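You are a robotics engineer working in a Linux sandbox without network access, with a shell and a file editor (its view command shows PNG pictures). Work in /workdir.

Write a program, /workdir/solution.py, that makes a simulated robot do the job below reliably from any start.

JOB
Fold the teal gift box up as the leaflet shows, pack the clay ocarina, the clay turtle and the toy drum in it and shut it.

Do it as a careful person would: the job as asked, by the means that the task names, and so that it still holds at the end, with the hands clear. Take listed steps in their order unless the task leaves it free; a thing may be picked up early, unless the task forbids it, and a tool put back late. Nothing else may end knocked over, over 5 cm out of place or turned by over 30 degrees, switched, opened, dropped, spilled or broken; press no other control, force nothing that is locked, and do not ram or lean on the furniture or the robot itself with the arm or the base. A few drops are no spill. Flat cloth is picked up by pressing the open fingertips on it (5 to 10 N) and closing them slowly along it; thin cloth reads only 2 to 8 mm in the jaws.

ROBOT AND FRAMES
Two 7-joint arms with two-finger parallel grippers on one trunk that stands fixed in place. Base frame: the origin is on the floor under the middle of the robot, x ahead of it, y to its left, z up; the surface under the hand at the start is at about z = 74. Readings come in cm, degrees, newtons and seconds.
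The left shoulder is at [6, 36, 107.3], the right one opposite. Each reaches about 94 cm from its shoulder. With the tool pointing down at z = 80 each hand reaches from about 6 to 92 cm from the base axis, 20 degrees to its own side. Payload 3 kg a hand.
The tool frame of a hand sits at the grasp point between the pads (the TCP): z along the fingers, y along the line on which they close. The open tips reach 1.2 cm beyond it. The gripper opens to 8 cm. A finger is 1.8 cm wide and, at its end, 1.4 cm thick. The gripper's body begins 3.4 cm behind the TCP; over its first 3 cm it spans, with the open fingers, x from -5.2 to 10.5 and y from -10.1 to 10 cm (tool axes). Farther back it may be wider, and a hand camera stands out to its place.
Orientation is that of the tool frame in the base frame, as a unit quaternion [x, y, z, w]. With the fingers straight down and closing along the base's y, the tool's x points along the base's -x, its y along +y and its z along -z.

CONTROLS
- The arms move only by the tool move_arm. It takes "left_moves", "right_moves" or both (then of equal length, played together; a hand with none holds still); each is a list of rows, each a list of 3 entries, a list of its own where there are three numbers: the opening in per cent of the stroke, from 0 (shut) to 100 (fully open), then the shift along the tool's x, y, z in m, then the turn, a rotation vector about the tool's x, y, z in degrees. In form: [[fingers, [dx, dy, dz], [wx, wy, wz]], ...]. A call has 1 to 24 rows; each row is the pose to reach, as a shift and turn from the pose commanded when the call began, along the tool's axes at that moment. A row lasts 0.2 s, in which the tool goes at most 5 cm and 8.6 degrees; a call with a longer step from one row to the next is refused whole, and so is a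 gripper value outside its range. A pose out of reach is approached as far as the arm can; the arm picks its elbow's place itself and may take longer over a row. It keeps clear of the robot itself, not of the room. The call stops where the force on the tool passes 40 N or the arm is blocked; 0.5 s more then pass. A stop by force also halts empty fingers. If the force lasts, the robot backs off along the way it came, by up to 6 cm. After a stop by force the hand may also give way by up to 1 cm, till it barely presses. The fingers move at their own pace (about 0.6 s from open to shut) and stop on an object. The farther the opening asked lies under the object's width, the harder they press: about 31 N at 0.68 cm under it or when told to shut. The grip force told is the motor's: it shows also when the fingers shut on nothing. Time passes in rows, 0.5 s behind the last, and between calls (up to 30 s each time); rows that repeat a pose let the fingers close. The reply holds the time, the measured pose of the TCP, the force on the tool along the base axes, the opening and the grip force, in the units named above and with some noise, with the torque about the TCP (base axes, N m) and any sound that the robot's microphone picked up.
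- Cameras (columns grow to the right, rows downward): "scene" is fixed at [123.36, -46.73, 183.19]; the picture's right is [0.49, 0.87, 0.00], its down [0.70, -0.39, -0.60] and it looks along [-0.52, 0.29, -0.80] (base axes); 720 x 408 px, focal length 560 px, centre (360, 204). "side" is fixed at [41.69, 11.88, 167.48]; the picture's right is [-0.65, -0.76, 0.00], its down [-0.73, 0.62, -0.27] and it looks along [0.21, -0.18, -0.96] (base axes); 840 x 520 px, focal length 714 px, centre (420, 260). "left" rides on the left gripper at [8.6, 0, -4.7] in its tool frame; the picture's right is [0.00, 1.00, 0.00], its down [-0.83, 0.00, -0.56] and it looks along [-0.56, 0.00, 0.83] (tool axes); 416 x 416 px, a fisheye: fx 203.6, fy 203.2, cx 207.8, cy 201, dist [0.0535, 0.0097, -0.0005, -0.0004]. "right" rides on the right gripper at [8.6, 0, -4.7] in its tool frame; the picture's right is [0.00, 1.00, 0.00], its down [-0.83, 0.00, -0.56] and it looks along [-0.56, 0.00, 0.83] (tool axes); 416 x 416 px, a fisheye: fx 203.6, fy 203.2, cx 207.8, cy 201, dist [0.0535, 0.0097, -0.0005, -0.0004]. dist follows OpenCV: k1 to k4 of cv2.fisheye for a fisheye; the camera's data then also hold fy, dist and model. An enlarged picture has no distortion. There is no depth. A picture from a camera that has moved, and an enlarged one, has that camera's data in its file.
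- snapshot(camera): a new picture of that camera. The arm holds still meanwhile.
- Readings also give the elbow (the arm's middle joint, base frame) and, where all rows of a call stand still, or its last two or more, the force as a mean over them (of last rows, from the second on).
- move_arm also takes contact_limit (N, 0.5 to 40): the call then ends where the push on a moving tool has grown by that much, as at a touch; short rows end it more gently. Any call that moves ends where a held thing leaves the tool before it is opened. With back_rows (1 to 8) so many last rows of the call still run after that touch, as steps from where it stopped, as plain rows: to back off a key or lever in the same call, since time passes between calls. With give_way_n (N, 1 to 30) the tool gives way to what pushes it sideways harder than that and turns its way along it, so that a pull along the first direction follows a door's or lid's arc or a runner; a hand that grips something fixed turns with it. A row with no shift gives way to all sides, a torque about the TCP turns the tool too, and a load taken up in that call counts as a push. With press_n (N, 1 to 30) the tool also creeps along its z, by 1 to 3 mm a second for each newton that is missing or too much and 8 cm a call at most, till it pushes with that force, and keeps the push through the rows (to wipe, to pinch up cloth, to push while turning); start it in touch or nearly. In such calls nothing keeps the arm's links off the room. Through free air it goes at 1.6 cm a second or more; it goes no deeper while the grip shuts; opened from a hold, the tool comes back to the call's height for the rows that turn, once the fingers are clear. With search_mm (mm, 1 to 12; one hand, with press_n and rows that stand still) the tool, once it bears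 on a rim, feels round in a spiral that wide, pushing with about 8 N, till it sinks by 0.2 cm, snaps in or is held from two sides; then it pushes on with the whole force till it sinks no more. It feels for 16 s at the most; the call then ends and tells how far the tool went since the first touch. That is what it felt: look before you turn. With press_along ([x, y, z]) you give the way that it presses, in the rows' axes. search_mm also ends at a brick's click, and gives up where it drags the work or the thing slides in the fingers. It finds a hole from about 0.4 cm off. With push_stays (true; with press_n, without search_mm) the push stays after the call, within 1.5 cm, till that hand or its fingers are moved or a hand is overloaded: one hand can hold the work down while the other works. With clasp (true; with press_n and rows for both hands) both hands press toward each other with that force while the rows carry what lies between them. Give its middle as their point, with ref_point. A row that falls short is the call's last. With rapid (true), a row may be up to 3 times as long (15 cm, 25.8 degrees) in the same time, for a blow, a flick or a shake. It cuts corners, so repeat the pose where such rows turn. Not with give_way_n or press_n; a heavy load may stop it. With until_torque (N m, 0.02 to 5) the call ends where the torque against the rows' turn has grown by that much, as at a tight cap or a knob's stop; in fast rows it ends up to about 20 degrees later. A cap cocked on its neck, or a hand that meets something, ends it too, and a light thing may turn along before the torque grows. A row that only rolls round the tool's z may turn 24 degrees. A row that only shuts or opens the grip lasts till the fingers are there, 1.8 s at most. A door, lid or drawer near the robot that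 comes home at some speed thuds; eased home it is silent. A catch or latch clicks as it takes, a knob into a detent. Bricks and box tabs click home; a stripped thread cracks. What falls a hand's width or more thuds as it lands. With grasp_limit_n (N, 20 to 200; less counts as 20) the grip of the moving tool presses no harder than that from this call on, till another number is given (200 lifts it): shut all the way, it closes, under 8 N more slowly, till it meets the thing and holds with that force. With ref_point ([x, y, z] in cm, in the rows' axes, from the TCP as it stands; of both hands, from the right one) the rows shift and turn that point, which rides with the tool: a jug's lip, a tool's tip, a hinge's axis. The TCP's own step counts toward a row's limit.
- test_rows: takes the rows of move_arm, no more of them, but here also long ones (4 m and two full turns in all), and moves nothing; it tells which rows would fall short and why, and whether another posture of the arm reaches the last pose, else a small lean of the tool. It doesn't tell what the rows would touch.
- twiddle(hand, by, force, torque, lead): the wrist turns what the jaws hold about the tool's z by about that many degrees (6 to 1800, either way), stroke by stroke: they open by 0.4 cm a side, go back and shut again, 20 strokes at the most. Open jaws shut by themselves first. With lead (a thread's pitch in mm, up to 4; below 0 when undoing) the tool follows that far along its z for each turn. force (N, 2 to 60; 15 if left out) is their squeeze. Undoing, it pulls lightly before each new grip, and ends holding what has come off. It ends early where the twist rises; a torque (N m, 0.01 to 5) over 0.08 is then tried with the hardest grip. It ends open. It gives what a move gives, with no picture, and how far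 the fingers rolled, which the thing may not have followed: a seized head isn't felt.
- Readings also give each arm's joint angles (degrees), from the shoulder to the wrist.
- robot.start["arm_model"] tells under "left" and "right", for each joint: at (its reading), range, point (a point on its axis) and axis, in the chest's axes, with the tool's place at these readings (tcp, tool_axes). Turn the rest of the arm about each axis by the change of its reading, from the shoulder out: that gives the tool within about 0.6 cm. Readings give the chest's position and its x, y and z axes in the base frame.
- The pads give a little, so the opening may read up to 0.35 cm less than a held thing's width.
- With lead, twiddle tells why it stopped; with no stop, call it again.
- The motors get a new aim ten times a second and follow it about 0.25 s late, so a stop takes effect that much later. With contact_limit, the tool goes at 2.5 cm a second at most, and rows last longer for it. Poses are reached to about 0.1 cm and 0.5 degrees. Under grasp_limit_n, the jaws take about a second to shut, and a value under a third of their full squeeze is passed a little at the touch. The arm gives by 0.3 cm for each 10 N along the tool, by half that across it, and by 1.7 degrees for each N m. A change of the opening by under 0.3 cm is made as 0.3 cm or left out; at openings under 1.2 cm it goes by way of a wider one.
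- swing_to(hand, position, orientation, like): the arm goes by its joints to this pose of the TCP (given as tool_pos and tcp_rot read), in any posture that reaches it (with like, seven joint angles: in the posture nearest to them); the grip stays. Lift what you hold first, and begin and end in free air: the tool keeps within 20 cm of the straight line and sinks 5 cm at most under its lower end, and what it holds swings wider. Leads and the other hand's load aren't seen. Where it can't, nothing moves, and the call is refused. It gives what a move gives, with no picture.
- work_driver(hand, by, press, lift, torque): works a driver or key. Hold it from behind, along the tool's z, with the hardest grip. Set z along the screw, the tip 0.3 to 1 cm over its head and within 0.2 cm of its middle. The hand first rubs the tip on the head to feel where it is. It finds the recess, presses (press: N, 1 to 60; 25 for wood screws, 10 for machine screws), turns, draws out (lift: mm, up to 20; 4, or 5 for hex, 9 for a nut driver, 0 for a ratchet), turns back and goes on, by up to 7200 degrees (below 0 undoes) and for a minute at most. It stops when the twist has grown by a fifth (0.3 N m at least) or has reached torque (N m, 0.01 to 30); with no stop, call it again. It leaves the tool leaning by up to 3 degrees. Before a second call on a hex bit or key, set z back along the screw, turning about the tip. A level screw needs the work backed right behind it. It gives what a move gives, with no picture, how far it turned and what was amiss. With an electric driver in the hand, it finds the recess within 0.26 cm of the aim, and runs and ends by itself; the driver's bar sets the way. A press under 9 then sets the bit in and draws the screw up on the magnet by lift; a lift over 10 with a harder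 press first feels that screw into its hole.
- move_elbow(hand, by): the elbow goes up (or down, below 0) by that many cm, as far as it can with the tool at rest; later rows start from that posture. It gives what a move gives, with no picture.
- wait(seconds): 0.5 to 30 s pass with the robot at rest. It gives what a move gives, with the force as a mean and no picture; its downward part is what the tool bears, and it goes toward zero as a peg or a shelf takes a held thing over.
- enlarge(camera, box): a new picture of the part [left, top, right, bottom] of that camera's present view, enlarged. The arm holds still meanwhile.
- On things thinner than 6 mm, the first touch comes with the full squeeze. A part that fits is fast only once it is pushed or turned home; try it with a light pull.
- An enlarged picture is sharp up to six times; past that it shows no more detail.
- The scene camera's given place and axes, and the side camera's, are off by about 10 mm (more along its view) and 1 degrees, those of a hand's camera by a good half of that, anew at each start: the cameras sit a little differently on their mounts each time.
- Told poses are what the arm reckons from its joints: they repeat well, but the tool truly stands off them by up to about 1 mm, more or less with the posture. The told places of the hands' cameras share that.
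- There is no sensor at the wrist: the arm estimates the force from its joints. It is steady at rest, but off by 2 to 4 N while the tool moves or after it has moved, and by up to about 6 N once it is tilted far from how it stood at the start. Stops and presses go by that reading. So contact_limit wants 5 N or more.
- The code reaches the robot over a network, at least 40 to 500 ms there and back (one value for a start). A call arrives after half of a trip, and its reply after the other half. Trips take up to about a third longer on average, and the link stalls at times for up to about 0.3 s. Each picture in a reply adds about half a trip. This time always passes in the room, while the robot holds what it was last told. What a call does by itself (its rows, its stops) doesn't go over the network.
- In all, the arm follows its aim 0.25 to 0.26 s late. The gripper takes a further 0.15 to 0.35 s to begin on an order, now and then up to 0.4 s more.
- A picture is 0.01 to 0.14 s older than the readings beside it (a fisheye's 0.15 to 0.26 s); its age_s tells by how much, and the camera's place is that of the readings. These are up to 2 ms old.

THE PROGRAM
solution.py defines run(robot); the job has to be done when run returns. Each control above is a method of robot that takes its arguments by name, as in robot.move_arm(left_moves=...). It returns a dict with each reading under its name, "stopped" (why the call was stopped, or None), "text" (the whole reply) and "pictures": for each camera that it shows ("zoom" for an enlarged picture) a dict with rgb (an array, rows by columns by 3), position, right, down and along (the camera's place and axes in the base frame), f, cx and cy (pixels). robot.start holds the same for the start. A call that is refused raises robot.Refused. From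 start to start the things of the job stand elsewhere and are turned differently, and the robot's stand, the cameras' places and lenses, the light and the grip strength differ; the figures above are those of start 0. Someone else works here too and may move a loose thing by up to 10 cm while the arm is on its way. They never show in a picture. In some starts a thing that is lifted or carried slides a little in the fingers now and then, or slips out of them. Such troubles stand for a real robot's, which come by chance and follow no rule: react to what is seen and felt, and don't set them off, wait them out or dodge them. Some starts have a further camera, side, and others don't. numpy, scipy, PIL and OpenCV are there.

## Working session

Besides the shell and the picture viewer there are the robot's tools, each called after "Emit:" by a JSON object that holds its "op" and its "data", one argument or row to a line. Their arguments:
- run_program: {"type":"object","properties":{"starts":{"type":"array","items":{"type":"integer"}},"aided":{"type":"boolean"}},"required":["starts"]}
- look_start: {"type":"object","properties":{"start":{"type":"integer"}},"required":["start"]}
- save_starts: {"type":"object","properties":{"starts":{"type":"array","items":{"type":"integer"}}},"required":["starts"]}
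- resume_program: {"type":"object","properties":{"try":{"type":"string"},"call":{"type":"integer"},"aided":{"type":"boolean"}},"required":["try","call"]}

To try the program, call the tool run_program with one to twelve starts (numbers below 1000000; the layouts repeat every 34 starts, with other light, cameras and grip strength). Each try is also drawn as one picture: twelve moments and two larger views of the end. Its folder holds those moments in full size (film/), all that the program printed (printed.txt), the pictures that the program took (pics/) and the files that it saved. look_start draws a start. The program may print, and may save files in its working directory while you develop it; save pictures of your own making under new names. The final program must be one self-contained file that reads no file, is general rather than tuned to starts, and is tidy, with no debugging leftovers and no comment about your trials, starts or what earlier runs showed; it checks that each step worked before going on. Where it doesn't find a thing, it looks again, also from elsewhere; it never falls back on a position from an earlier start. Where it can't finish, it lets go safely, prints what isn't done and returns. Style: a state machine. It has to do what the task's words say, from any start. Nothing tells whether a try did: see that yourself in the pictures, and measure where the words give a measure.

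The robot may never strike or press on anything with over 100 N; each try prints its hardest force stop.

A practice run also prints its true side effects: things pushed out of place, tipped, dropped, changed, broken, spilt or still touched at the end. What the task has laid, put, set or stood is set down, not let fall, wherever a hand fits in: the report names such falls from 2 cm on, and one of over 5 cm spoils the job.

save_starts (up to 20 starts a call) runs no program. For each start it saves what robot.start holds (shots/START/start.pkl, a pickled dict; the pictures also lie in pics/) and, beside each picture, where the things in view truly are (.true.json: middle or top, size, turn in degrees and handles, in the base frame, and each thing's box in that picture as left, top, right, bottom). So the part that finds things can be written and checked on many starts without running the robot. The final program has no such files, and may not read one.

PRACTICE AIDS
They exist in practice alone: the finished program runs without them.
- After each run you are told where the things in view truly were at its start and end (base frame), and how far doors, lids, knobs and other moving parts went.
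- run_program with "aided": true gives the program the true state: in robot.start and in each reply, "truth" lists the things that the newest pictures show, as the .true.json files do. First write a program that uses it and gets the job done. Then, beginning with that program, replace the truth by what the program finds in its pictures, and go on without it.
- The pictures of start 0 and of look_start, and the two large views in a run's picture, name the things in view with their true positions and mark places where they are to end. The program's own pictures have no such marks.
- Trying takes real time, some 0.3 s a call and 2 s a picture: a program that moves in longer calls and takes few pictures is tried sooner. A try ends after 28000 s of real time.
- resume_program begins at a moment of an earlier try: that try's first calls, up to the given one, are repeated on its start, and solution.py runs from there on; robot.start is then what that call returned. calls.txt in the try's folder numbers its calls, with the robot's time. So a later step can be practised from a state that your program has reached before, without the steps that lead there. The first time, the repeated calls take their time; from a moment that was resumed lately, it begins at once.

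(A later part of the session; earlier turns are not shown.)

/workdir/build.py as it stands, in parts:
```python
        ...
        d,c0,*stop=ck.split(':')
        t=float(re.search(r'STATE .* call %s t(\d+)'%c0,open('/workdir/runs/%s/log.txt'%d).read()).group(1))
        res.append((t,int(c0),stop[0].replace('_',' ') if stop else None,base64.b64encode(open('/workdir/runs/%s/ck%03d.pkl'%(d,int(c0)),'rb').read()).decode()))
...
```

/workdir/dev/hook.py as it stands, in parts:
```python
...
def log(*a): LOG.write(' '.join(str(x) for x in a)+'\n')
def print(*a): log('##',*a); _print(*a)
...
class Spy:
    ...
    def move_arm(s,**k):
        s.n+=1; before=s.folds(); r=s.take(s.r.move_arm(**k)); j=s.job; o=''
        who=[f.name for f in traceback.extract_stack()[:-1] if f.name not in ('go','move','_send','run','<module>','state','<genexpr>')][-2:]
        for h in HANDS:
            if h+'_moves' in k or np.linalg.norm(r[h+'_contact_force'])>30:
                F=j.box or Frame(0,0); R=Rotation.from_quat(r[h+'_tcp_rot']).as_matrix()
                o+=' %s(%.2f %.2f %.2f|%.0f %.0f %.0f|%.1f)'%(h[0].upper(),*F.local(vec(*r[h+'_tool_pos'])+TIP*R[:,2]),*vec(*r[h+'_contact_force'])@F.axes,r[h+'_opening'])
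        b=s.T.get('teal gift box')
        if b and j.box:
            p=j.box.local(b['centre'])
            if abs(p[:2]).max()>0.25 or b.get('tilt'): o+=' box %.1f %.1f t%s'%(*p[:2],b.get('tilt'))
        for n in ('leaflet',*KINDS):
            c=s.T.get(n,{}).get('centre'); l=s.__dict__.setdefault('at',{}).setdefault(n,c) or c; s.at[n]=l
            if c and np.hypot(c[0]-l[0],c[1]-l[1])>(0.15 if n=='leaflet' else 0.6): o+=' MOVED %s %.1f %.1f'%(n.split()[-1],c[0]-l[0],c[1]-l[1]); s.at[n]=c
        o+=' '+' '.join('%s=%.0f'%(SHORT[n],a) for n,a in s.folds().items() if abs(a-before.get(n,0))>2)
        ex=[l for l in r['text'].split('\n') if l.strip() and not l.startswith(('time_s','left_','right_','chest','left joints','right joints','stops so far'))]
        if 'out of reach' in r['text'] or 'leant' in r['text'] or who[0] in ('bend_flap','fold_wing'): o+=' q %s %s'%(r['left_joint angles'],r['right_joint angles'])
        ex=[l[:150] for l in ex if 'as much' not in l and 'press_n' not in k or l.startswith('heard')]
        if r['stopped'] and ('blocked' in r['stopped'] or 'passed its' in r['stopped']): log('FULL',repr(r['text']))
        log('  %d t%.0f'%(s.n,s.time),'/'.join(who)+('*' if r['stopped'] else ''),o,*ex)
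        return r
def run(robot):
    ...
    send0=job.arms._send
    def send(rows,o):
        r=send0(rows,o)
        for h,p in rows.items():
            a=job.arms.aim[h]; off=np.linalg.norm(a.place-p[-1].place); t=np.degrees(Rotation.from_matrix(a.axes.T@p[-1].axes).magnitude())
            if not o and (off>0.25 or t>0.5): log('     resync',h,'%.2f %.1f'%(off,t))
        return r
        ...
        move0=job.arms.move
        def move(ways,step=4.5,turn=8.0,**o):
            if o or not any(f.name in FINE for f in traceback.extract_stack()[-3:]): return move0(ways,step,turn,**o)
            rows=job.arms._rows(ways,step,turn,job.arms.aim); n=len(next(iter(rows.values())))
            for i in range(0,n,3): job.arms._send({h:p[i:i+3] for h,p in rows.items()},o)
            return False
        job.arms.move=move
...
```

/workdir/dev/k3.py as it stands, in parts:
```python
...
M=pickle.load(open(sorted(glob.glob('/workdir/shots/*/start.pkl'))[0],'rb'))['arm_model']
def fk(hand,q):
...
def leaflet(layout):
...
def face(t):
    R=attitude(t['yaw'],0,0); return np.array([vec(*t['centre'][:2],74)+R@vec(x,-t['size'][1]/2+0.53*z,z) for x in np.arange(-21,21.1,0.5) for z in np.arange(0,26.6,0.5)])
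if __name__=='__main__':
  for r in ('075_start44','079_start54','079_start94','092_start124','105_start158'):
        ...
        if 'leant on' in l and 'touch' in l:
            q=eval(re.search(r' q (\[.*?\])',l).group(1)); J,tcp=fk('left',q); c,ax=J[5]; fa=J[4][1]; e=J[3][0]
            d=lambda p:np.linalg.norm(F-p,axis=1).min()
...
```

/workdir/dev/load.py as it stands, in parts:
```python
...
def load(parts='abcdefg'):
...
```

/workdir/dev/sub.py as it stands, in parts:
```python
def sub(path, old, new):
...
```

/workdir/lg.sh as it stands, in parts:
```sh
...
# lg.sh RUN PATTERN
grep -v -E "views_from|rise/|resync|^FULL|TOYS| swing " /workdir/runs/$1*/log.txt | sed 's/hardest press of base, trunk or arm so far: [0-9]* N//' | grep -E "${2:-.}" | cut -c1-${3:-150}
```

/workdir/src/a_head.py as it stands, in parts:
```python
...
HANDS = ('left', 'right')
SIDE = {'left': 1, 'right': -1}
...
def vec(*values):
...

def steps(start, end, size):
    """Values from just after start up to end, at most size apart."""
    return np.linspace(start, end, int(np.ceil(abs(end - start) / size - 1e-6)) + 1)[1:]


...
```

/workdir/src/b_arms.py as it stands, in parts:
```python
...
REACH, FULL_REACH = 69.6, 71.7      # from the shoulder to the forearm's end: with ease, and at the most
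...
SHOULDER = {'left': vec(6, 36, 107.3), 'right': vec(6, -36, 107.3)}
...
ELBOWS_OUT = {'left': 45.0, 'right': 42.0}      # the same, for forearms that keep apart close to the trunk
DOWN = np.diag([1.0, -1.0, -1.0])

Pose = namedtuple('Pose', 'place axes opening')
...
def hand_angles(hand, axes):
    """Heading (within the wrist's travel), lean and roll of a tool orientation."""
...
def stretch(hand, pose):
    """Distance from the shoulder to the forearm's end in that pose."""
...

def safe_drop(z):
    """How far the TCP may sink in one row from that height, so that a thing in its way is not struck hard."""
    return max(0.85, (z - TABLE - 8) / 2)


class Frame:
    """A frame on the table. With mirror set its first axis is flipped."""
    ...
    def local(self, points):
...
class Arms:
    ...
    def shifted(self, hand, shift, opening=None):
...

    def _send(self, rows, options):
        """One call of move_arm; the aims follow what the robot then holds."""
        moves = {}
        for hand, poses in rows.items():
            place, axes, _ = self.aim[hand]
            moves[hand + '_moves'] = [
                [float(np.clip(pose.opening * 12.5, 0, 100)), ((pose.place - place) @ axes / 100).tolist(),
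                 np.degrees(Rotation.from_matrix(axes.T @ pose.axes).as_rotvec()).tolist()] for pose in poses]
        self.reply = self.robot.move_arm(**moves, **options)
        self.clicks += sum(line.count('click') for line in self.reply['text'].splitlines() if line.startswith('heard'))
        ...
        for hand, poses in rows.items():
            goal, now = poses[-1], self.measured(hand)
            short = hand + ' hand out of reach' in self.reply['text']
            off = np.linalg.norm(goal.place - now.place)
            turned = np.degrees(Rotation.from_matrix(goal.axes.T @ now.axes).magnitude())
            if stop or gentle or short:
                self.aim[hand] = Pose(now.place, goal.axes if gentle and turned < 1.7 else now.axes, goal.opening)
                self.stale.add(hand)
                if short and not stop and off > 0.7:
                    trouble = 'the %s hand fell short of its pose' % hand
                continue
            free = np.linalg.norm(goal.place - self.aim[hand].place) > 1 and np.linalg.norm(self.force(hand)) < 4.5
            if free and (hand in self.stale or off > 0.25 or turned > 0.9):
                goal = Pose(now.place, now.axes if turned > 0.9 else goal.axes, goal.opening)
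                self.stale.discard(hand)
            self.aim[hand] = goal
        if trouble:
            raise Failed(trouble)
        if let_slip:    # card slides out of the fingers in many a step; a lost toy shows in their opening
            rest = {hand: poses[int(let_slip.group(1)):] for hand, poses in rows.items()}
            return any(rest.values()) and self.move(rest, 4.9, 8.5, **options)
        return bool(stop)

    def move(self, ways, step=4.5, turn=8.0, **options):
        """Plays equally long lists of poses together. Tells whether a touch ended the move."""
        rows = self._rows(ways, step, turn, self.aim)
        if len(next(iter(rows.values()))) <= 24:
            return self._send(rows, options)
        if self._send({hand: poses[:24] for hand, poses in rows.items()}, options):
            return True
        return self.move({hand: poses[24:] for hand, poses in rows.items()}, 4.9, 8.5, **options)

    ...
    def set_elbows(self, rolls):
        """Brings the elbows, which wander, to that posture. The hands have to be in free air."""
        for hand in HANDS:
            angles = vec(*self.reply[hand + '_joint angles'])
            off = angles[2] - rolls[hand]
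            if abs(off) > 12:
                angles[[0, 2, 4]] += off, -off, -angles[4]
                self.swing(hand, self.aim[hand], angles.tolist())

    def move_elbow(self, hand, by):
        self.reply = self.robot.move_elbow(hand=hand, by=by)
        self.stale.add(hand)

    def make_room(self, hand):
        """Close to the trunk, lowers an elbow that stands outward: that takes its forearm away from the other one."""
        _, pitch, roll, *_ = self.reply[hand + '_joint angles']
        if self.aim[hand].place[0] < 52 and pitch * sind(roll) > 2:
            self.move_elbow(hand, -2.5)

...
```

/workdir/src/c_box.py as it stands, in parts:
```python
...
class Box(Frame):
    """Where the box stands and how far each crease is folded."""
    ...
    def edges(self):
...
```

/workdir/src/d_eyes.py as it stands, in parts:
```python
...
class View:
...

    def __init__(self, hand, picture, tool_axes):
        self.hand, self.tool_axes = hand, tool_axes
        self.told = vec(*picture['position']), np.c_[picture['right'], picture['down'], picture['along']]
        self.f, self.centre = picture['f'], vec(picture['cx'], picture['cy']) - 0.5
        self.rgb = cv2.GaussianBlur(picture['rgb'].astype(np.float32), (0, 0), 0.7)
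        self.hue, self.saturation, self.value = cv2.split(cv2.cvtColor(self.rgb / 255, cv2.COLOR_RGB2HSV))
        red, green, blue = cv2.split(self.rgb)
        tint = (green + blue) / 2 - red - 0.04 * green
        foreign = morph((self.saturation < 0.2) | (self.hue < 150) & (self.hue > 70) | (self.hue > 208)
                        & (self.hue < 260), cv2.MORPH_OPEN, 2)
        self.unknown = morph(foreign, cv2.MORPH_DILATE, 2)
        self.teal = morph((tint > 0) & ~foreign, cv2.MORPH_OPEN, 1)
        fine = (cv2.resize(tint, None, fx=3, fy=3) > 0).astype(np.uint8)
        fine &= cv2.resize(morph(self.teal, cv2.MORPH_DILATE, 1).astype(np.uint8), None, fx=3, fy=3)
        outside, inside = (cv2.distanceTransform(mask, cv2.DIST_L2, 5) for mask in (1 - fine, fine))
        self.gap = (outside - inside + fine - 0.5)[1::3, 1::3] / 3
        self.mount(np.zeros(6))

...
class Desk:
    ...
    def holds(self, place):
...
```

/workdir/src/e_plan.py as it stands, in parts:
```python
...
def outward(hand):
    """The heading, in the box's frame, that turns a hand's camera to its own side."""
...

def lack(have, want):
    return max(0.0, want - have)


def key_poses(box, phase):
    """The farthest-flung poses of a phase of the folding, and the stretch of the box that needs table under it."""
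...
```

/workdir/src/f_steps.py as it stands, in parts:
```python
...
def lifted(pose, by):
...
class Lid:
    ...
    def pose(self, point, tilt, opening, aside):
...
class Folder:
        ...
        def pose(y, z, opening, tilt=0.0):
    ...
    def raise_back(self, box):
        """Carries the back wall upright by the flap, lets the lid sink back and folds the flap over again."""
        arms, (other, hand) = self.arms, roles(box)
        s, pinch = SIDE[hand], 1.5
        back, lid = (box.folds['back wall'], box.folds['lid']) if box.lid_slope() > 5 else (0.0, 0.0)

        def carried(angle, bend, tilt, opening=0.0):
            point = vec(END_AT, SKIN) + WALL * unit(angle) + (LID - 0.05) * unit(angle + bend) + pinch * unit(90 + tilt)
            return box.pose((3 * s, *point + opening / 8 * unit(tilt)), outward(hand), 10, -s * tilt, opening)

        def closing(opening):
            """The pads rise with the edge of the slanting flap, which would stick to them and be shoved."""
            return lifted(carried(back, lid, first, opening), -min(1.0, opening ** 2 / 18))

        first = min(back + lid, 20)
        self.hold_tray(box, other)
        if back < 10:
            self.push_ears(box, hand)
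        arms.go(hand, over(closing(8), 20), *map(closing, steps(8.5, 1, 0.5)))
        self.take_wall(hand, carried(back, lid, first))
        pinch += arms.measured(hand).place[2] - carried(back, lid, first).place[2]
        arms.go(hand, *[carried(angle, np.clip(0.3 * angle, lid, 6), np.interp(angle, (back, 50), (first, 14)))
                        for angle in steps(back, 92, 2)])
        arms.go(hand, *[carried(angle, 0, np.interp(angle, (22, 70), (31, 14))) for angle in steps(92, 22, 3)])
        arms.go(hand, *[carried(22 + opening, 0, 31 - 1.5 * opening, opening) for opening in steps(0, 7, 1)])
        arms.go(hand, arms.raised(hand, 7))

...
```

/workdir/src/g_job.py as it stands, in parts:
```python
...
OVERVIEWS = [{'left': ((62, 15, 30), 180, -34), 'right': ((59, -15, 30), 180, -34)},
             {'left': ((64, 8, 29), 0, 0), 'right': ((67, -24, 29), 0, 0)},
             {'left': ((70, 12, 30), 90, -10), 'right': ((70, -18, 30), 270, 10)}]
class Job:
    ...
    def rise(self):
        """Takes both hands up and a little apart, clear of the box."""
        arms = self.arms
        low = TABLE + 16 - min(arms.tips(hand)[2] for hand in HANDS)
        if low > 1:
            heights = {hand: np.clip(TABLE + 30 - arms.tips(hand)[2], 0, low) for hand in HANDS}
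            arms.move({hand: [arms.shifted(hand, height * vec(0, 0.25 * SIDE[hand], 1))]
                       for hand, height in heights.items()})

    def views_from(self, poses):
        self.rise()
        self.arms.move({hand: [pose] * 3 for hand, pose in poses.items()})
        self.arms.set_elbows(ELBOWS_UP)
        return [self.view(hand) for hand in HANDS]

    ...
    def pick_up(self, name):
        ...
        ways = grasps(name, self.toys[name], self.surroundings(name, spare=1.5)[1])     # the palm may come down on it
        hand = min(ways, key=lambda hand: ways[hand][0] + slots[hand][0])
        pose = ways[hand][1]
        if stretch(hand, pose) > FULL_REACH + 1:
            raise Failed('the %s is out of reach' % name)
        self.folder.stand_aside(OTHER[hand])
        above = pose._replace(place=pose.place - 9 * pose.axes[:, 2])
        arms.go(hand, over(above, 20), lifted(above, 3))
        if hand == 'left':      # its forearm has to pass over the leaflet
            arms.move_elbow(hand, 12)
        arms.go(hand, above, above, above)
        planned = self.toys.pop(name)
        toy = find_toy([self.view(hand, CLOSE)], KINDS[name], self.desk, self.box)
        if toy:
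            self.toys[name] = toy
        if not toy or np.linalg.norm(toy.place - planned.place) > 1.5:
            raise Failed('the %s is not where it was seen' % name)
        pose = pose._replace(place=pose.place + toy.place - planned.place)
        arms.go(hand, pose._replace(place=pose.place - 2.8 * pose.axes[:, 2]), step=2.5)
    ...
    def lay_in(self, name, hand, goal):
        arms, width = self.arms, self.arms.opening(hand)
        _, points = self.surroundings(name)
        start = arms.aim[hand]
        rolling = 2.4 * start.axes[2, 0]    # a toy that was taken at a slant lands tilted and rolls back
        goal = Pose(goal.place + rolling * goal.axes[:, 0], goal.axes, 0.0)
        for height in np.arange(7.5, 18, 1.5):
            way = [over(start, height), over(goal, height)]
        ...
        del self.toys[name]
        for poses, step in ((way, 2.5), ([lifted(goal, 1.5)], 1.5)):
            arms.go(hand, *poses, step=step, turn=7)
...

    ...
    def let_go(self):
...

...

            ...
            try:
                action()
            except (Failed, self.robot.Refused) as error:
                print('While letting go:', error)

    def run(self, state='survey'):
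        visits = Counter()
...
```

```bash
cd /workdir/dev; cat > k4.py <<'E'
from k3 import *
from scipy.optimize import least_squares
def full(hand,q):
    m=M[hand]; R=np.eye(3); t=np.zeros(3)
    for p0,a0,at,a in zip(m['point'],m['axis'],m['at'],q):
        p,ax=R@vec(*p0)+t,R@vec(*a0); r=Rotation.from_rotvec(ax*np.radians(a-at)).as_matrix(); R=r@R; t=r@(t-p)+p
    return R@vec(*m['tcp'])+t+(0,0,107.3),R@np.array(m['tool_axes']).T
def ik(hand,q0,place,axes,j3=None):
    q0=vec(*q0); j3=q0[2] if j3 is None else j3
    def res(q):
        p,A=full(hand,q); return np.r_[p-place,np.degrees(Rotation.from_matrix(A.T@axes).as_rotvec())*0.3,(q[2]-j3)*0.05]
    return least_squares(res,q0).x
def report(name,q,layout):
    t=leaflet(layout); F=face(t); J,tcp=fk('left',q); c,ax=J[5]; e,a4=J[3]; fa=J[4][1]
    d=lambda p:np.linalg.norm(F-p,axis=1).min()
    P=Pose(*full('left',q),0)
    print(name,'ang',hand_angles('left',P.axes),'E',e,'W',c,'st %.1f/%.1f'%(np.linalg.norm(c-SHOULDER['left']),stretch('left',P)),'housing',vec(*[d(e+s*a4) for s in (0,3,6)]),'W %.1f fat %.1f'%(d(c),min(d(c+fa*s) for s in (24,28,32,36))),'j3 %.0f'%q[2])
if __name__=='__main__':
  for n,l,q in (('081 ok',20,[25.1,53.7,-6.6,76.1,-48.7,28.8,-96.6]),('082 ok',26,[10.9,52.6,6.9,78.3,-39.3,22.9,-130.1]),('100 ok',22,[23.9,51.3,1.0,75.7,-25.1,35.4,-127.0]),('092 hit',22,[10.5,54.7,16.7,69.9,-20.0,41.8,-167.9]),('105 hit',22,[22.0,51.9,4.2,79.7,-36.1,21.1,-131.8])):
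    p,A=full('left',q); report(n,ik('left',q,p+9*A[:,2]-(0,0,3),A),l)
  for n,l,q in (('54a',20,[7.7,73.6,14.2,51.4,-15.5,31.7,-183.1]),('94',26,[5.1,77.9,17.4,50.7,-14.2,22.0,-191.0]),('092',22,[13.9,75.6,15.2,48.3,-20.9,41.7,-169.9]),('105',22,[22.0,77.6,5.1,48.1,-31.0,25.8,-139.8]),('44',10,[-11.6,71.9,45.1,76.4,-43.6,31.8,-205.1])): report(n,q,l)
E
python3 k4.py
```

```text
081 ok ang [ 21.7 -39.9   0.2] E [ 36.8  25.1 105.5] W [71.4 14.4 90.6] st 70.9/70.4 housing [12.2  9.8  7.8] W 11.7 fat 14.6 j3 -7
082 ok ang [  3.3 -31.9   0. ] E [ 37.7  28.2 105.8] W [72.2 18.  90.2] st 70.7/70.3 housing [11.9  9.4  7.3] W 11.7 fat 12.8 j3 7
100 ok ang [ 10.3 -24.1  -0. ] E [ 36.1  23.3 108.9] W [68.9  9.2 92.8] st 69.9/69.7 housing [10.   8.8  8.4] W 12.6 fat 13.0 j3 1
092 hit ang [-19.6 -16.1   0.1] E [ 37.1  26.1 107.3] W [70.8 11.2 93.6] st 70.7/70.5 housing [7.2 6.  5.9] W 11.1 fat 9.3 j3 17
105 hit ang [ -6.4 -32.1   0.2] E [ 35.9  22.9 106.4] W [68.2  7.7 90. ] st 70.5/70.1 housing [8.3 6.5 5.5] W 12.7 fat 12.3 j3 4
54a ang [-23.3 -24.9  -0.6] E [ 38.   29.6 108.5] W [72.8 18.8 94. ] st 70.3/70.1 housing [10.4  8.4  7.1] W 9.4 fat 10.6 j3 14
94 ang [-26.9 -32.1  -0.2] E [ 38.2  30.6 106.2] W [72.3 20.2 89.8] st 70.4/70.1 housing [10.1  7.9  6.3] W 9.5 fat 9.8 j3 17
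092 ang [-19.4 -16.3  -0.1] E [ 37.1  26.1 107.4] W [70.9 11.5 93.7] st 70.7/70.5 housing [7.4 6.2 6.2] W 10.9 fat 9.4 j3 15
105 ang [ -6.3 -32.4   0.3] E [ 36.   23.1 106.1] W [68.6  7.7 90.4] st 70.7/70.3 housing [7.9 6.  5. ] W 12.8 fat 12.0 j3 5
44 ang [-62.1 -24.2  -0.2] E [ 38.4  36.7 111.6] W [66.9 16.9 93.1] st 65.3/64.5 housing [13.7 13.7 14.3] W 6.0 fat 7.2 j3 45
```

```bash
cd /workdir; cat dev/sub.py; PYTHONPATH=dev python3 - <<'E'
from sub import *
sub(B,"""DOWN = np.diag""","""ELBOW_IN = {'left': -20.0}                      # the same, for an elbow that keeps off the leaflet's top
DOWN = np.diag""")
sub(B,"""def safe_drop(z):""",'''def within_reach(hand, pose):
    """That pose, drawn toward the shoulder as far as need be."""
    toward = SHOULDER[hand] - pose.place
    return pose._replace(place=pose.place + lack(REACH, stretch(hand, pose)) * toward / np.linalg.norm(toward))


def safe_drop(z):''')
sub(E,'''def lack(have, want):
    return max(0.0, want - have)


''','')
sub(A,'''def steps(start''','''def lack(have, want):
    return max(0.0, want - have)


def steps(start''')
sub(B,'''    def _send(self, rows, options):
        """One call of move_arm; the aims follow what the robot then holds."""''','''    def _send(self, rows, leeway, options):
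        """One call of move_arm; the aims follow what the robot then holds."""''')
sub(B,"not stop and off > 0.7:","not stop and off > leeway:")
sub(B,"self.move(rest, 4.9, 8.5, **options)","self.move(rest, 4.9, 8.5, leeway, **options)")
sub(B,'''turn=8.0, **options):
        """Plays equally long lists of poses together. Tells whether a touch ended the move."""''','''turn=8.0, leeway=0.7, **options):
        """Plays equally long lists of poses together; they may fall short by leeway. Tells whether a touch ended that."""''')
sub(B,"return self._send(rows, options)","return self._send(rows, leeway, options)")
sub(B,"in rows.items()}, options):","in rows.items()}, leeway, options):")
sub(B,"in rows.items()}, 4.9, 8.5, **options)","in rows.items()}, 4.9, 8.5, leeway, **options)")
sub(B,'''        for hand in HANDS:
            angles = vec(*self.reply[hand + '_joint angles'])
            off = angles[2] - rolls[hand]''','''        for hand, roll in rolls.items():
            angles = vec(*self.reply[hand + '_joint angles'])
            off = angles[2] - roll''')
sub(F,"for angle in steps(back, 92, 2)])","for angle in steps(back, 92, 2)], leeway=4)     # the hands come very close at the top")
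sub(G,"""        if hand == 'left':      # its forearm has to pass over the leaflet
            arms.move_elbow(hand, 12)
""","""        if hand in ELBOW_IN:
            arms.set_elbows(ELBOW_IN)
""")
sub(B,'''    def move_elbow(self, hand, by):
        self.reply = self.robot.move_elbow(hand=hand, by=by)
        self.stale.add(hand)

''','')
sub(B,'''            self.move_elbow(hand, -2.5)''','''            self.reply = self.robot.move_elbow(hand=hand, by=-2.5)
            self.stale.add(hand)''')
sub(G,"arms.move({hand: [arms.shifted(hand, height * vec(0, 0.25 * SIDE[hand], 1))]","arms.move({hand: [within_reach(hand, arms.shifted(hand, height * vec(0, 0.25 * SIDE[hand], 1)))]")
sub(G,"{hand: [pose] * 3 for hand, pose in poses.items()}","{hand: [within_reach(hand, pose)] * 3 for hand, pose in poses.items()}")
sub(G,'''        rolling = 2.4 * start.axes[2, 0]    # a toy that was taken at a slant lands tilted and rolls back
        goal = Pose(goal.place + rolling * goal.axes[:, 0], goal.axes, 0.0)
        for height in np.arange(7.5, 18, 1.5):''','''        slant = start.axes[2, 0]    # a toy that was taken at a slant hangs lower, and rolls back as it lands
        goal, hang = Pose(goal.place + 2.4 * slant * goal.axes[:, 0], goal.axes, 0.0), 3 * abs(slant)
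        for height in np.arange(7.5, 18, 1.5) + hang:''')
sub(G,"([lifted(goal, 1.5)], 1.5)","([lifted(goal, 1.5 + hang)], 1.5)")
sub(G,'''            try:
                action()
            except (Failed, self.robot.Refused) as error:
                print('While letting go:', error)
''','''            for _ in range(2):
                try:
                    action()
                    break
                except (Failed, self.robot.Refused) as error:
                    print('While letting go:', error)
''')
sub(H,"""    def send(rows,o):
        r=send0(rows,o)""","""    def send(rows,lw,o):
        r=send0(rows,lw,o)""")
sub(H,"def move(ways,step=4.5,turn=8.0,**o):","def move(ways,step=4.5,turn=8.0,leeway=0.7,**o):")
sub(H,"return move0(ways,step,turn,**o)","return move0(ways,step,turn,leeway,**o)")
sub(H,"for h,p in rows.items()},o)\n            return False","for h,p in rows.items()},leeway,o)\n            return False")
sub(H,"who[0] in ('bend_flap','fold_wing')","who[0] in ('bend_flap','fold_wing','touch','lay_in')")
E
cd dev; python3 - <<'E'
from v1 import *
for i,o in enumerate(OVERVIEWS):
    print([round(stretch(h,Frame(0,0).pose(*s,opening=8)),1) for h,s in o.items()])
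for st in ((69.8,-14.3,92),(66,-23,90),(63,-21.6,89.5),(70,-23,-90),(80,-24.5,80),(68,0,-100)):
    b=Box(*st); sp=b.local(b.edges())[:,1]; print(st,[round(stretch(h,b.pose((15*SIDE[h],(sp.min()+sp.max())/2,28),outward(h),opening=8)),1) for h in HANDS],[round(stretch(h,b.pose((15*SIDE[h],0,28),outward(h),opening=8)),1) for h in HANDS])
E
cd ..; ./build.py dev trouble=4 ck=103_start156:297:shut,105_start158:301:shut
```

```text
def sub(path, old, new):
    s=open(path).read(); assert s.count(old)==1,(path,s.count(old),old[:70]); open(path,'w').write(s.replace(old,new))
def cut(path, start, end, new):
    s=open(path).read(); a=s.index(start); b=s.index(end,a+1); open(path,'w').write(s[:a]+new+s[b:])
A,B,C,D,E,F,G=['/workdir/src/'+n+'.py' for n in 'a_head b_arms c_box d_eyes e_plan f_steps g_job'.split()]; H='/workdir/dev/hook.py'
[np.float64(67.1), np.float64(64.4)]
[np.float64(58.4), np.float64(56.3)]
[np.float64(64.0), np.float64(59.6)]
(69.8, -14.3, 92) [np.float64(61.1), np.float64(52.8)] [np.float64(65.9), np.float64(58.4)]
(66, -23, 90) [np.float64(63.2), np.float64(48.4)] [np.float64(67.8), np.float64(54.0)]
(63, -21.6, 89.5) [np.float64(60.2), np.float64(45.4)] [np.float64(64.7), np.float64(51.0)]
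(70, -23, -90) [np.float64(75.7), np.float64(63.5)] [np.float64(70.9), np.float64(57.8)]
(80, -24.5, 80) [np.float64(76.8), np.float64(59.3)] [np.float64(82.2), np.float64(64.9)]
(68, 0, -100) [np.float64(67.3), np.float64(61.9)] [np.float64(61.6), np.float64(56.9)]
1820 lines
```

Emit:
{"op": "resume_program", "data": {
  "try": "105_start158",
  "call": 301,
  "aided": true
}}

```text
start 158: the program ran to its end; ended at 809 s after 53 calls; force stops 0; side effects: none; picture: runs/107_start158/film.png
truly, at the start (base frame, cm): teal gift box middle [69.8, -14.3, 74.1], turned 92.0 degrees; clay ocarina middle [83.7, 5.3, 75.1], turned 147.0 degrees; teal gift box inside top [69.7, -14.3, 74.3], turned 92.0 degrees; clay turtle middle [61.6, 4.7, 75.1], turned 1.0 degrees; toy drum middle [44.4, 2.0, 75.1], turned 168.0 degrees; leaflet middle [55.9, 23.6, 87.3], turned -2.0 degrees; teal gift box left back ear middle [60.4, -24.8, 74.1], turned to 0.0 degrees (shut 90.0, open 0.0); teal gift box left lid wing middle [50.8, -24.0, 74.1], turned to 0.0 degrees (shut 90.0, open 0.0); teal gift box back wall middle [60.1, -14.6, 74.1], turned to -0.0 degrees (shut 90.0, open 0.0); teal gift box lid middle [50.9, -14.8, 74.1], turned to 0.0 degrees (shut 90.0, open 0.0); teal gift box left side middle [70.1, -24.5, 74.1], turned to -0.0 degrees (shut 90.0, open 0.0); teal gift box lid flap middle [42.2, -15.1, 74.1], turned to 0.0 degrees (shut 90.0, open 0.0); teal gift box right lid wing middle [50.4, -5.7, 74.1], turned to 0.0 degrees (shut 90.0, open 0.0); teal gift box right back ear middle [59.9, -4.4, 74.1], turned to 0.0 degrees (shut 90.0, open 0.0); teal gift box left front ear middle [79.8, -24.3, 74.1], turned to -0.0 degrees (shut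 90.0, open 0.0); teal gift box right side middle [69.6, -4.1, 74.1], turned to -0.0 degrees (shut 90.0, open 0.0)
truly, at the end (base frame, cm): teal gift box middle [61.4, -15.4, 74.1], turned 88.0 degrees; clay ocarina middle [60.1, -19.1, 75.4], turned -101.0 degrees; teal gift box inside top [61.3, -15.4, 74.3], turned 88.0 degrees; clay turtle middle [59.8, -13.0, 75.4], turned -93.0 degrees; toy drum middle [64.7, -14.3, 75.4], turned -99.0 degrees; teal gift box right lid wing middle [44.7, -7.8, 81.5], turned to 93.1 degrees (shut 90.0, open 0.0); teal gift box left lid wing middle [44.3, -21.9, 81.5], turned to 93.5 degrees (shut 90.0, open 0.0); teal gift box lid flap middle [37.5, -14.7, 84.8], turned to 47.6 degrees (shut 90.0, open 0.0); teal gift box left back ear middle [54.4, -19.9, 76.7], turned to 89.2 degrees (shut 90.0, open 0.0); teal gift box right back ear middle [54.6, -10.4, 76.6], turned to 87.6 degrees (shut 90.0, open 0.0); teal gift box left side middle [61.2, -23.0, 76.7], turned to 90.6 degrees (shut 90.0, open 0.0); teal gift box right side middle [61.7, -7.8, 76.7], turned to 91.4 degrees (shut 90.0, open 0.0); teal gift box lid middle [43.9, -14.8, 79.7], turned to -0.5 degrees (shut 90.0, open 0.0); leaflet middle [55.9, 23.6, 87.3], turned -2.0 degrees; teal gift box back wall middle [52.0, -15.1, 75.4], turned to 28.2 degrees (shut 90.0, open 0.0); teal gift box wall top middle [68.3, -15.6, 79.3], turned to 82.2 degrees (shut 90.0, open 0.0)
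truly, parts that move: teal gift box left back ear turns from 90 (shut) to 0 (open) degrees: 0 at the start, 0 to 89.2 on the way, 89.2 at the end; teal gift box left lid wing turns from 90 (shut) to 0 (open) degrees: 0 at the start, 0 to 93.5 on the way, 93.5 at the end; teal gift box back wall turns from 90 (shut) to 0 (open) degrees: -0 at the start, -0 to 28.2 on the way, 28.2 at the end; teal gift box lid turns from 90 (shut) to 0 (open) degrees: 0 at the start, -0.5 to 0 on the way, -0.5 at the end; teal gift box left side turns from 90 (shut) to 0 (open) degrees: -0 at the start, -0 to 90.6 on the way, 90.6 at the end; teal gift box lid flap turns from 90 (shut) to 0 (open) degrees: 0 at the start, 0 to 47.6 on the way, 47.6 at the end; teal gift box right lid wing turns from 90 (shut) to 0 (open) degrees: 0 at the start, 0 to 93.1 on the way, 93.1 at the end; teal gift box right back ear turns from 90 (shut) to 0 (open) degrees: 0 at the start, 0 to 87.6 on the way, 87.6 at the end
The box is folded, packed and shut.
```

```bash
cd /workdir; grep -E "swing|touch|lay_in|Trouble|leant|leaflet" runs/107*/log.txt | sed 's/hardest press of base, trunk or arm so far: [0-9]* N//; s/\] \[-1[0-9].*\]/]/' | cut -c1-190 | head -32
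```

```text
  304 t710 swing left [22.5, 52.0, 3.6, 79.5, -35.9, 21.5, -132.0] [36.1, 52.5, -12.9, 81.2, -7.7, 17.9, -148.9] 
  308 t716 touch/send  L(16.08 -23.12 0.87|-0 1 0|7.2)  q [30.2, 77.7, -9.9, 50.1, -7.8, 23.1, -148.9]
  310 t724 lay_in/send  L(-2.10 1.45 8.94|1 -0 -0|4.5) MOVED ocarina -24.8 -17.5  q [57.3, 55.9, -19.1, 69.0, 18.3, 57.9, -55.1]
  311 t726 lay_in/send  L(-2.18 1.50 3.64|-1 0 2|4.5)  q [56.2, 61.2, -17.4, 67.1, 18.5, 54.2, -55.0]
  312 t729 touch/send*  L(-2.12 1.49 1.80|-0 1 1|4.5)  q [55.6, 63.2, -16.7, 66.1, 18.4, 53.1, -54.9]
  313 t730 lay_in/send  L(-2.12 1.49 1.80|-0 1 1|5.4) MOVED ocarina 0.2 -1.7  q [55.7, 63.2, -16.7, 66.1, 18.4, 53.1, -54.9]
  314 t732 lay_in/send  L(-2.10 1.52 7.78|-1 1 1|5.4)  q [56.2, 56.6, -17.2, 69.0, 16.8, 56.8, -54.5]
  317 t738 swing left [61.3, 10.6, -25.0, 112.0, 5.2, 58.3, -57.2] [22.7, 10.4, 15.3, 111.5, -3.2, 58.9, -52.0] 
  322 t746 swing left [27.5, 28.5, 2.3, 109.1, -1.7, 42.1, 32.1] [42.0, 29.3, -13.3, 108.7, 9.6, 43.0, 24.6] 
  326 t752 touch/send  L(20.08 1.15 0.46|1 1 1|7.3)  q [39.1, 43.0, -9.5, 106.2, 12.5, 31.8, 22.8]
  328 t760 lay_in/send  L(2.91 1.60 7.43|0 1 1|3.9) MOVED turtle -1.7 -17.7  q [36.2, 48.7, 7.1, 82.1, -7.1, 49.8, -45.8]
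  329 t762 lay_in/send  L(2.99 1.60 2.23|-0 1 2|3.9)  q [36.5, 54.3, 6.8, 80.3, -7.7, 45.9, -45.4]
  330 t764 touch/send*  L(2.98 1.52 0.84|-0 0 3|3.9)  q [36.8, 55.8, 6.3, 80.0, -8.2, 44.3, -44.8]
  331 t767 lay_in/send  L(2.94 1.62 0.91|-1 1 4|4.8)  q [36.6, 55.7, 6.7, 80.0, -8.1, 44.7, -45.5]
  332 t768 lay_in/send  L(2.99 1.62 6.82|-0 1 1|4.8)  q [35.8, 49.2, 7.6, 82.2, -7.7, 49.2, -45.7]
  339 t778 swing left [29.1, 12.7, 11.9, 135.0, -5.0, 32.8, -50.2] [55.6, 12.9, -13.9, 134.9, 5.7, 32.9, -57.9] 
  343 t785 touch/send  L(17.00 17.55 0.42|-1 0 3|7.2)  q [51.6, 30.5, -8.3, 132.3, 13.8, 17.8, -63.8]
  345 t792 lay_in/send  L(0.95 -2.95 9.07|0 -1 2|4.2) MOVED drum 20.4 -16.4  q [55.2, 60.0, -24.1, 62.7, 24.0, 61.5, 29.4]
  346 t794 lay_in/send  L(0.94 -2.95 2.28|-1 1 2|4.2)  q [53.5, 67.2, -22.0, 59.3, 24.4, 57.4, 29.7]
  347 t797 touch/send*  L(0.84 -2.94 0.72|-0 1 2|4.2)  q [53.1, 69.2, -21.4, 57.8, 24.3, 56.8, 29.9]
  348 t799 lay_in/send  L(0.88 -2.91 0.70|-0 1 1|5.1)  q [53.1, 69.0, -21.4, 58.1, 24.3, 56.6, 29.9]
  349 t801 lay_in/send  L(0.95 -2.87 6.66|-0 1 1|5.1)  q [54.1, 62.0, -22.2, 62.3, 22.9, 59.6, 29.9]
  352 t808 swing left [52.7, 10.3, -16.1, 111.6, 3.2, 58.6, -56.3] [23.6, 10.2, 14.3, 111.6, -2.7, 58.6, -52.3] 
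```

Emit:
{"op": "resume_program", "data": {
  "try": "103_start156",
  "call": 297,
  "aided": true
}}

```text
start 156: the program ran to its end; ended at 920 s after 57 calls; force stops 0; side effects: none; picture: runs/108_start156/film.png
truly, at the start (base frame, cm): teal gift box middle [67.9, -8.4, 74.1], turned 81.0 degrees; clay ocarina middle [89.1, 12.5, 75.1], turned 118.0 degrees; teal gift box inside top [67.7, -8.4, 74.3], turned 81.0 degrees; clay turtle middle [66.8, 12.0, 75.1], turned -58.0 degrees; toy drum middle [51.6, 13.0, 75.1], turned 153.0 degrees; leaflet middle [62.4, 29.2, 87.3], turned -4.0 degrees; teal gift box left back ear middle [56.8, -17.1, 74.1], turned to 0.0 degrees (shut 90.0, open 0.0); teal gift box left side middle [66.3, -18.5, 74.1], turned to -0.0 degrees (shut 90.0, open 0.0); teal gift box back wall middle [58.3, -7.0, 74.1], turned to -0.0 degrees (shut 90.0, open 0.0); teal gift box left lid wing middle [47.5, -14.5, 74.1], turned to 0.0 degrees (shut 90.0, open 0.0); teal gift box left front ear middle [76.0, -20.0, 74.1], turned to -0.0 degrees (shut 90.0, open 0.0); teal gift box lid middle [49.2, -5.6, 74.1], turned to 0.0 degrees (shut 90.0, open 0.0); teal gift box front wall middle [77.5, -9.9, 74.1], turned to -0.0 degrees (shut 90.0, open 0.0); teal gift box wall top middle [80.3, -10.4, 74.1], turned to -0.0 degrees (shut 90.0, open 0.0); teal gift box right back ear middle [59.9, 3.1, 74.1], turned to 0.0 degrees (shut 90.0, open 0.0); teal gift box right side middle [69.4, 1.7, 74.1], turned to -0.0 degrees (shut 90.0, open 0.0)
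truly, at the end (base frame, cm): teal gift box middle [61.2, -2.6, 74.1], turned 89.0 degrees; clay ocarina middle [59.6, -5.3, 75.4], turned -167.0 degrees; teal gift box inside top [61.0, -2.6, 74.3], turned 89.0 degrees; clay turtle middle [59.8, 1.2, 75.4], turned 96.0 degrees; toy drum middle [64.0, -2.1, 75.4], turned -102.0 degrees; teal gift box left lid wing middle [43.9, -9.2, 81.3], turned to 94.6 degrees (shut 90.0, open 0.0); teal gift box right lid wing middle [44.3, 4.9, 81.3], turned to 94.2 degrees (shut 90.0, open 0.0); leaflet middle [62.4, 29.2, 87.3], turned -4.0 degrees; teal gift box left back ear middle [54.1, -7.1, 76.6], turned to 87.2 degrees (shut 90.0, open 0.0); teal gift box lid flap middle [37.0, -1.9, 84.4], turned to 47.2 degrees (shut 90.0, open 0.0); teal gift box right back ear middle [54.4, 2.4, 76.6], turned to 88.1 degrees (shut 90.0, open 0.0); teal gift box left side middle [61.0, -10.1, 76.7], turned to 91.4 degrees (shut 90.0, open 0.0); teal gift box right side middle [61.4, 5.0, 76.7], turned to 91.4 degrees (shut 90.0, open 0.0); teal gift box lid middle [43.5, -2.1, 79.5], turned to -0.4 degrees (shut 90.0, open 0.0); teal gift box back wall middle [51.8, -2.3, 75.3], turned to 27.0 degrees (shut 90.0, open 0.0); teal gift box wall top middle [68.1, -2.7, 79.3], turned to 83.7 degrees (shut 90.0, open 0.0)
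truly, parts that move: teal gift box left back ear turns from 90 (shut) to 0 (open) degrees: 0 at the start, -46.9 to 166 on the way, 87.2 at the end; teal gift box left side turns from 90 (shut) to 0 (open) degrees: -0 at the start, -0 to 152.4 on the way, 91.4 at the end; teal gift box back wall turns from 90 (shut) to 0 (open) degrees: -0 at the start, -0.9 to 87.2 on the way, 27 at the end; teal gift box left lid wing turns from 90 (shut) to 0 (open) degrees: 0 at the start, 0 to 172 on the way, 94.6 at the end; teal gift box left front ear turns from 90 (shut) to 0 (open) degrees: -0 at the start, -46.9 to 164.5 on the way, 89.6 at the end; teal gift box lid turns from 90 (shut) to 0 (open) degrees: 0 at the start, -0.6 to 11.2 on the way, -0.4 at the end; teal gift box front wall turns from 90 (shut) to 0 (open) degrees: -0 at the start, -0 to 90.3 on the way, 89.5 at the end; teal gift box wall top turns from 90 (shut) to 0 (open) degrees: -0 at the start, -0 to 97.8 on the way, 83.7 at the end
The box is folded, packed and shut.
```

```bash
cd /workdir; grep -E "swing|touch|Trouble|leant|leaflet" runs/108*/log.txt | sed 's/hardest press of base, trunk or arm so far: [0-9]* N//; s/\] \[-[0-9.]*, -2[0-9].*\]/]/' | cut -c1-170 | head -12; cd dev; python3 - <<'E'
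from k4 import *
for r,l in (('107_start158',22),('108_start156',20)):
    for x in open('/workdir/runs/%s/log.txt'%r):
        if 'touch/send' in x and ' L(' in x: report(r,eval(re.search(r' q (\[.*?\])',x).group(1)),l); break
E
cd ..; grep -h "STATE pack" runs/079_start94/log.txt runs/075_start44/log.txt | head -12 | cut -c1-40 | tr '\n' ';'; ./build.py dev trouble=3 ck=103_start152:198:wings
```

```text
  300 t794 swing left [11.1, 55.2, 12.6, 71.7, -51.6, 36.6, -107.0] [34.0, 56.0, -20.0, 74.7, -11.2, 27.8, -126.2] 
  304 t802 touch/send  L(16.09 -27.36 1.00|2 1 -1|7.3)  q [25.5, 80.5, -16.8, 43.9, -10.4, 32.9, -127.4] [12.7, -24.3, -11.5, 138.4, -5.2, 65.6, -85.6]
  308 t816 touch/send*  L(-2.16 1.55 1.38|2 -1 1|5.0)  q [50.5, 48.6, -14.8, 94.7, 17.4, 39.1, -64.3] [12.7, -24.2, -11.5, 138.4, -5.2, 65.6, -85.6]
  313 t826 swing left [51.4, -1.4, -24.7, 125.9, -0.9, 55.4, -64.4] [26.1, -1.4, 0.4, 126.2, -0.2, 55.3, -65.1] 
  314 t828 swing right [21.5, -6.0, 0.5, 131.5, 0.0, 54.7, -66.4] [4.1, -6.1, 17.5, 131.3, 2.2, 54.7, -68.1] 
  322 t843 touch/send  R(15.14 -4.80 0.48|-0 1 1|7.3)  q [14.3, -24.5, -13.0, 138.6, -5.7, 65.3, -84.9] [28.6, 70.0, 18.0, 55.5, -19.9, 56.8, -68.4]
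  327 t860 touch/send*  R(2.93 1.55 0.81|-1 1 2|3.9)  q [14.3, -24.5, -13.0, 138.6, -5.7, 65.3, -84.9] [54.0, 47.3, -20.9, 100.7, 26.1, 36.5, 109.5]
  333 t875 swing left [25.2, -1.6, 1.1, 126.4, 0.0, 55.1, -64.9] [25.2, -1.7, 1.1, 126.5, 0.0, 55.1, -65.5] 
  334 t877 swing right [39.7, -6.2, -17.4, 131.6, -2.2, 54.0, -64.8] [3.9, -6.2, 17.9, 131.6, 2.5, 54.1, -68.2] 
  339 t886 swing left [26.7, 13.5, 2.7, 133.0, -14.5, 36.4, -65.8] [46.7, 13.9, -17.0, 133.3, -6.6, 35.6, -72.0] 
  343 t893 touch/send  L(15.26 9.90 0.51|1 -0 1|7.2)  q [43.0, 31.2, -13.9, 131.4, -2.0, 19.8, -74.6]
  347 t906 touch/send*  L(0.35 -2.67 1.02|-0 -2 -1|4.1)  q [51.9, 53.4, -21.8, 88.8, 26.5, 42.6, 16.8]
107_start158 ang [ -5.9 -32.    0.1] E [ 34.9  20.8 106.1] W [67.5  6.6 89.4] st 70.5/70.2 housing [9.7 8.  7.1] W 13.3 fat 14.6 j3 -10
108_start156 ang [ 18.9 -32.2  -0.1] E [ 36.3  24.2 104.7] W [71.6 14.  90.7] st 71.1/70.9 housing [12.8 10.6  8.7] W 12.1 fat 15.7 j3 -17
STATE pack call 303 t648;STATE pack call 318 t672;STATE pack call 336 t705;STATE pack call 353 t731;STATE pack call 370 t760;STATE pack call 303 t639;STATE pack call 317 t662;STATE pack call 330 t684;STATE pack call 345 t712;STATE pack call 363 t744;STATE pack call 378 t771;1820 lines
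```

Emit:
{"op": "resume_program", "data": {
  "try": "103_start152",
  "call": 198,
  "aided": true
}}

```text
start 152: the program ran to its end; ended at 480 s after 21 calls; force stops 0; side effects: none; picture: runs/109_start152/film.png
truly, at the start (base frame, cm): teal gift box middle [50.6, -23.1, 74.1], turned 113.0 degrees; clay ocarina middle [37.1, -7.8, 75.1], turned -92.0 degrees; teal gift box inside top [50.4, -23.1, 74.3], turned 113.0 degrees; clay turtle middle [64.5, 0.2, 75.1], turned -125.0 degrees; toy drum middle [72.4, -2.3, 75.1], turned -1.0 degrees; leaflet middle [50.8, 18.4, 87.3], turned -6.0 degrees; teal gift box left back ear middle [45.6, -36.2, 74.1], turned to 0.0 degrees (shut 90.0, open 0.0); teal gift box back wall middle [41.6, -26.9, 74.1], turned to -0.0 degrees (shut 90.0, open 0.0); teal gift box left lid wing middle [36.4, -39.0, 74.1], turned to 0.0 degrees (shut 90.0, open 0.0); teal gift box left side middle [54.6, -32.5, 74.1], turned to -0.0 degrees (shut 90.0, open 0.0); teal gift box lid middle [33.1, -30.4, 74.1], turned to -0.0 degrees (shut 90.0, open 0.0); teal gift box right back ear middle [37.7, -17.4, 74.1], turned to 0.0 degrees (shut 90.0, open 0.0); teal gift box lid flap middle [25.1, -33.8, 74.1], turned to 0.0 degrees (shut 90.0, open 0.0); teal gift box right lid wing middle [29.3, -22.2, 74.1], turned to 0.0 degrees (shut 90.0, open 0.0); teal gift box left front ear middle [63.5, -28.6, 74.1], turned to -0.0 degrees (shut 90.0, open 0.0); teal gift box right front ear middle [55.6, -9.9, 74.1], turned to -0.0 degrees (shut 90.0, open 0.0)
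truly, at the end (base frame, cm): teal gift box middle [63.1, -21.8, 74.1], turned 89.0 degrees; clay ocarina middle [37.1, -7.8, 75.1], turned -92.0 degrees; teal gift box inside top [62.9, -21.8, 74.3], turned 89.0 degrees; clay turtle middle [64.5, 0.2, 75.1], turned -125.0 degrees; toy drum middle [72.4, -2.3, 75.1], turned -1.0 degrees; teal gift box right lid wing middle [45.3, -12.4, 79.8], turned to 0.1 degrees (shut 90.0, open 0.0); teal gift box left lid wing middle [45.1, -30.7, 79.8], turned to 0.2 degrees (shut 90.0, open 0.0); teal gift box lid flap middle [39.1, -21.5, 84.7], turned to 46.6 degrees (shut 90.0, open 0.0); teal gift box left back ear middle [56.0, -26.5, 76.7], turned to 85.0 degrees (shut 90.0, open 0.0); teal gift box right back ear middle [56.1, -16.9, 76.7], turned to 85.2 degrees (shut 90.0, open 0.0); teal gift box left side middle [63.0, -29.4, 76.7], turned to 90.1 degrees (shut 90.0, open 0.0); teal gift box right side middle [63.2, -14.1, 76.7], turned to 90.3 degrees (shut 90.0, open 0.0); teal gift box lid middle [45.5, -21.6, 79.6], turned to -0.0 degrees (shut 90.0, open 0.0); teal gift box back wall middle [53.7, -21.7, 75.3], turned to 27.7 degrees (shut 90.0, open 0.0); teal gift box wall top middle [69.9, -21.8, 79.3], turned to 84.6 degrees (shut 90.0, open 0.0); leaflet middle [50.8, 18.4, 87.3], turned -6.0 degrees
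truly, parts that move: teal gift box left back ear turns from 90 (shut) to 0 (open) degrees: 0 at the start, 0 to 124.2 on the way, 85 at the end; teal gift box back wall turns from 90 (shut) to 0 (open) degrees: -0 at the start, -0 to 85.3 on the way, 27.7 at the end; teal gift box left lid wing turns from 90 (shut) to 0 (open) degrees: 0 at the start, 0 to 0.2 on the way, 0.2 at the end; teal gift box left side turns from 90 (shut) to 0 (open) degrees: -0 at the start, -0 to 90.4 on the way, 90.1 at the end; teal gift box lid turns from 90 (shut) to 0 (open) degrees: -0 at the start, -0 to 11.6 on the way, -0 at the end; teal gift box right back ear turns from 90 (shut) to 0 (open) degrees: 0 at the start, 0 to 128 on the way, 85.2 at the end; teal gift box lid flap turns from 90 (shut) to 0 (open) degrees: 0 at the start, 0 to 95 on the way, 46.6 at the end; teal gift box right lid wing turns from 90 (shut) to 0 (open) degrees: 0 at the start, 0 to 0.1 on the way, 0.1 at the end
The box is folded, packed and shut.
```

```bash
cd /workdir; PYTHONPATH=dev python3 - <<'E'
from sub import *
sub(B,"{'left': -20.0}","{'left': -26.0}")
E
cd dev; python3 adopt.py 103_start152 219 back_wall left_wing=0 right_wing=0 back_wall=33 flap=35; python3 - <<'E'
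import pickle
f='/workdir/runs/103_start152/ck219.pkl'; c=pickle.load(open(f,'rb')); c['upset']=True; pickle.dump(c,open(f,'wb'))
E
cd ..; ./build.py dev trouble=4 ck=103_start152:219
```

```text
[ 79.66 -24.98  76.62] 0.051 {'back wall': 33, 'lid': 1, 'flap': 35, 'left wing': 3, 'right wing': 0} {'clay ocarina': array([ 7.19, 45.02]), 'clay turtle': array([21.66, 20.39]), 'toy drum': array([20.45, 12.19])}
1820 lines
```

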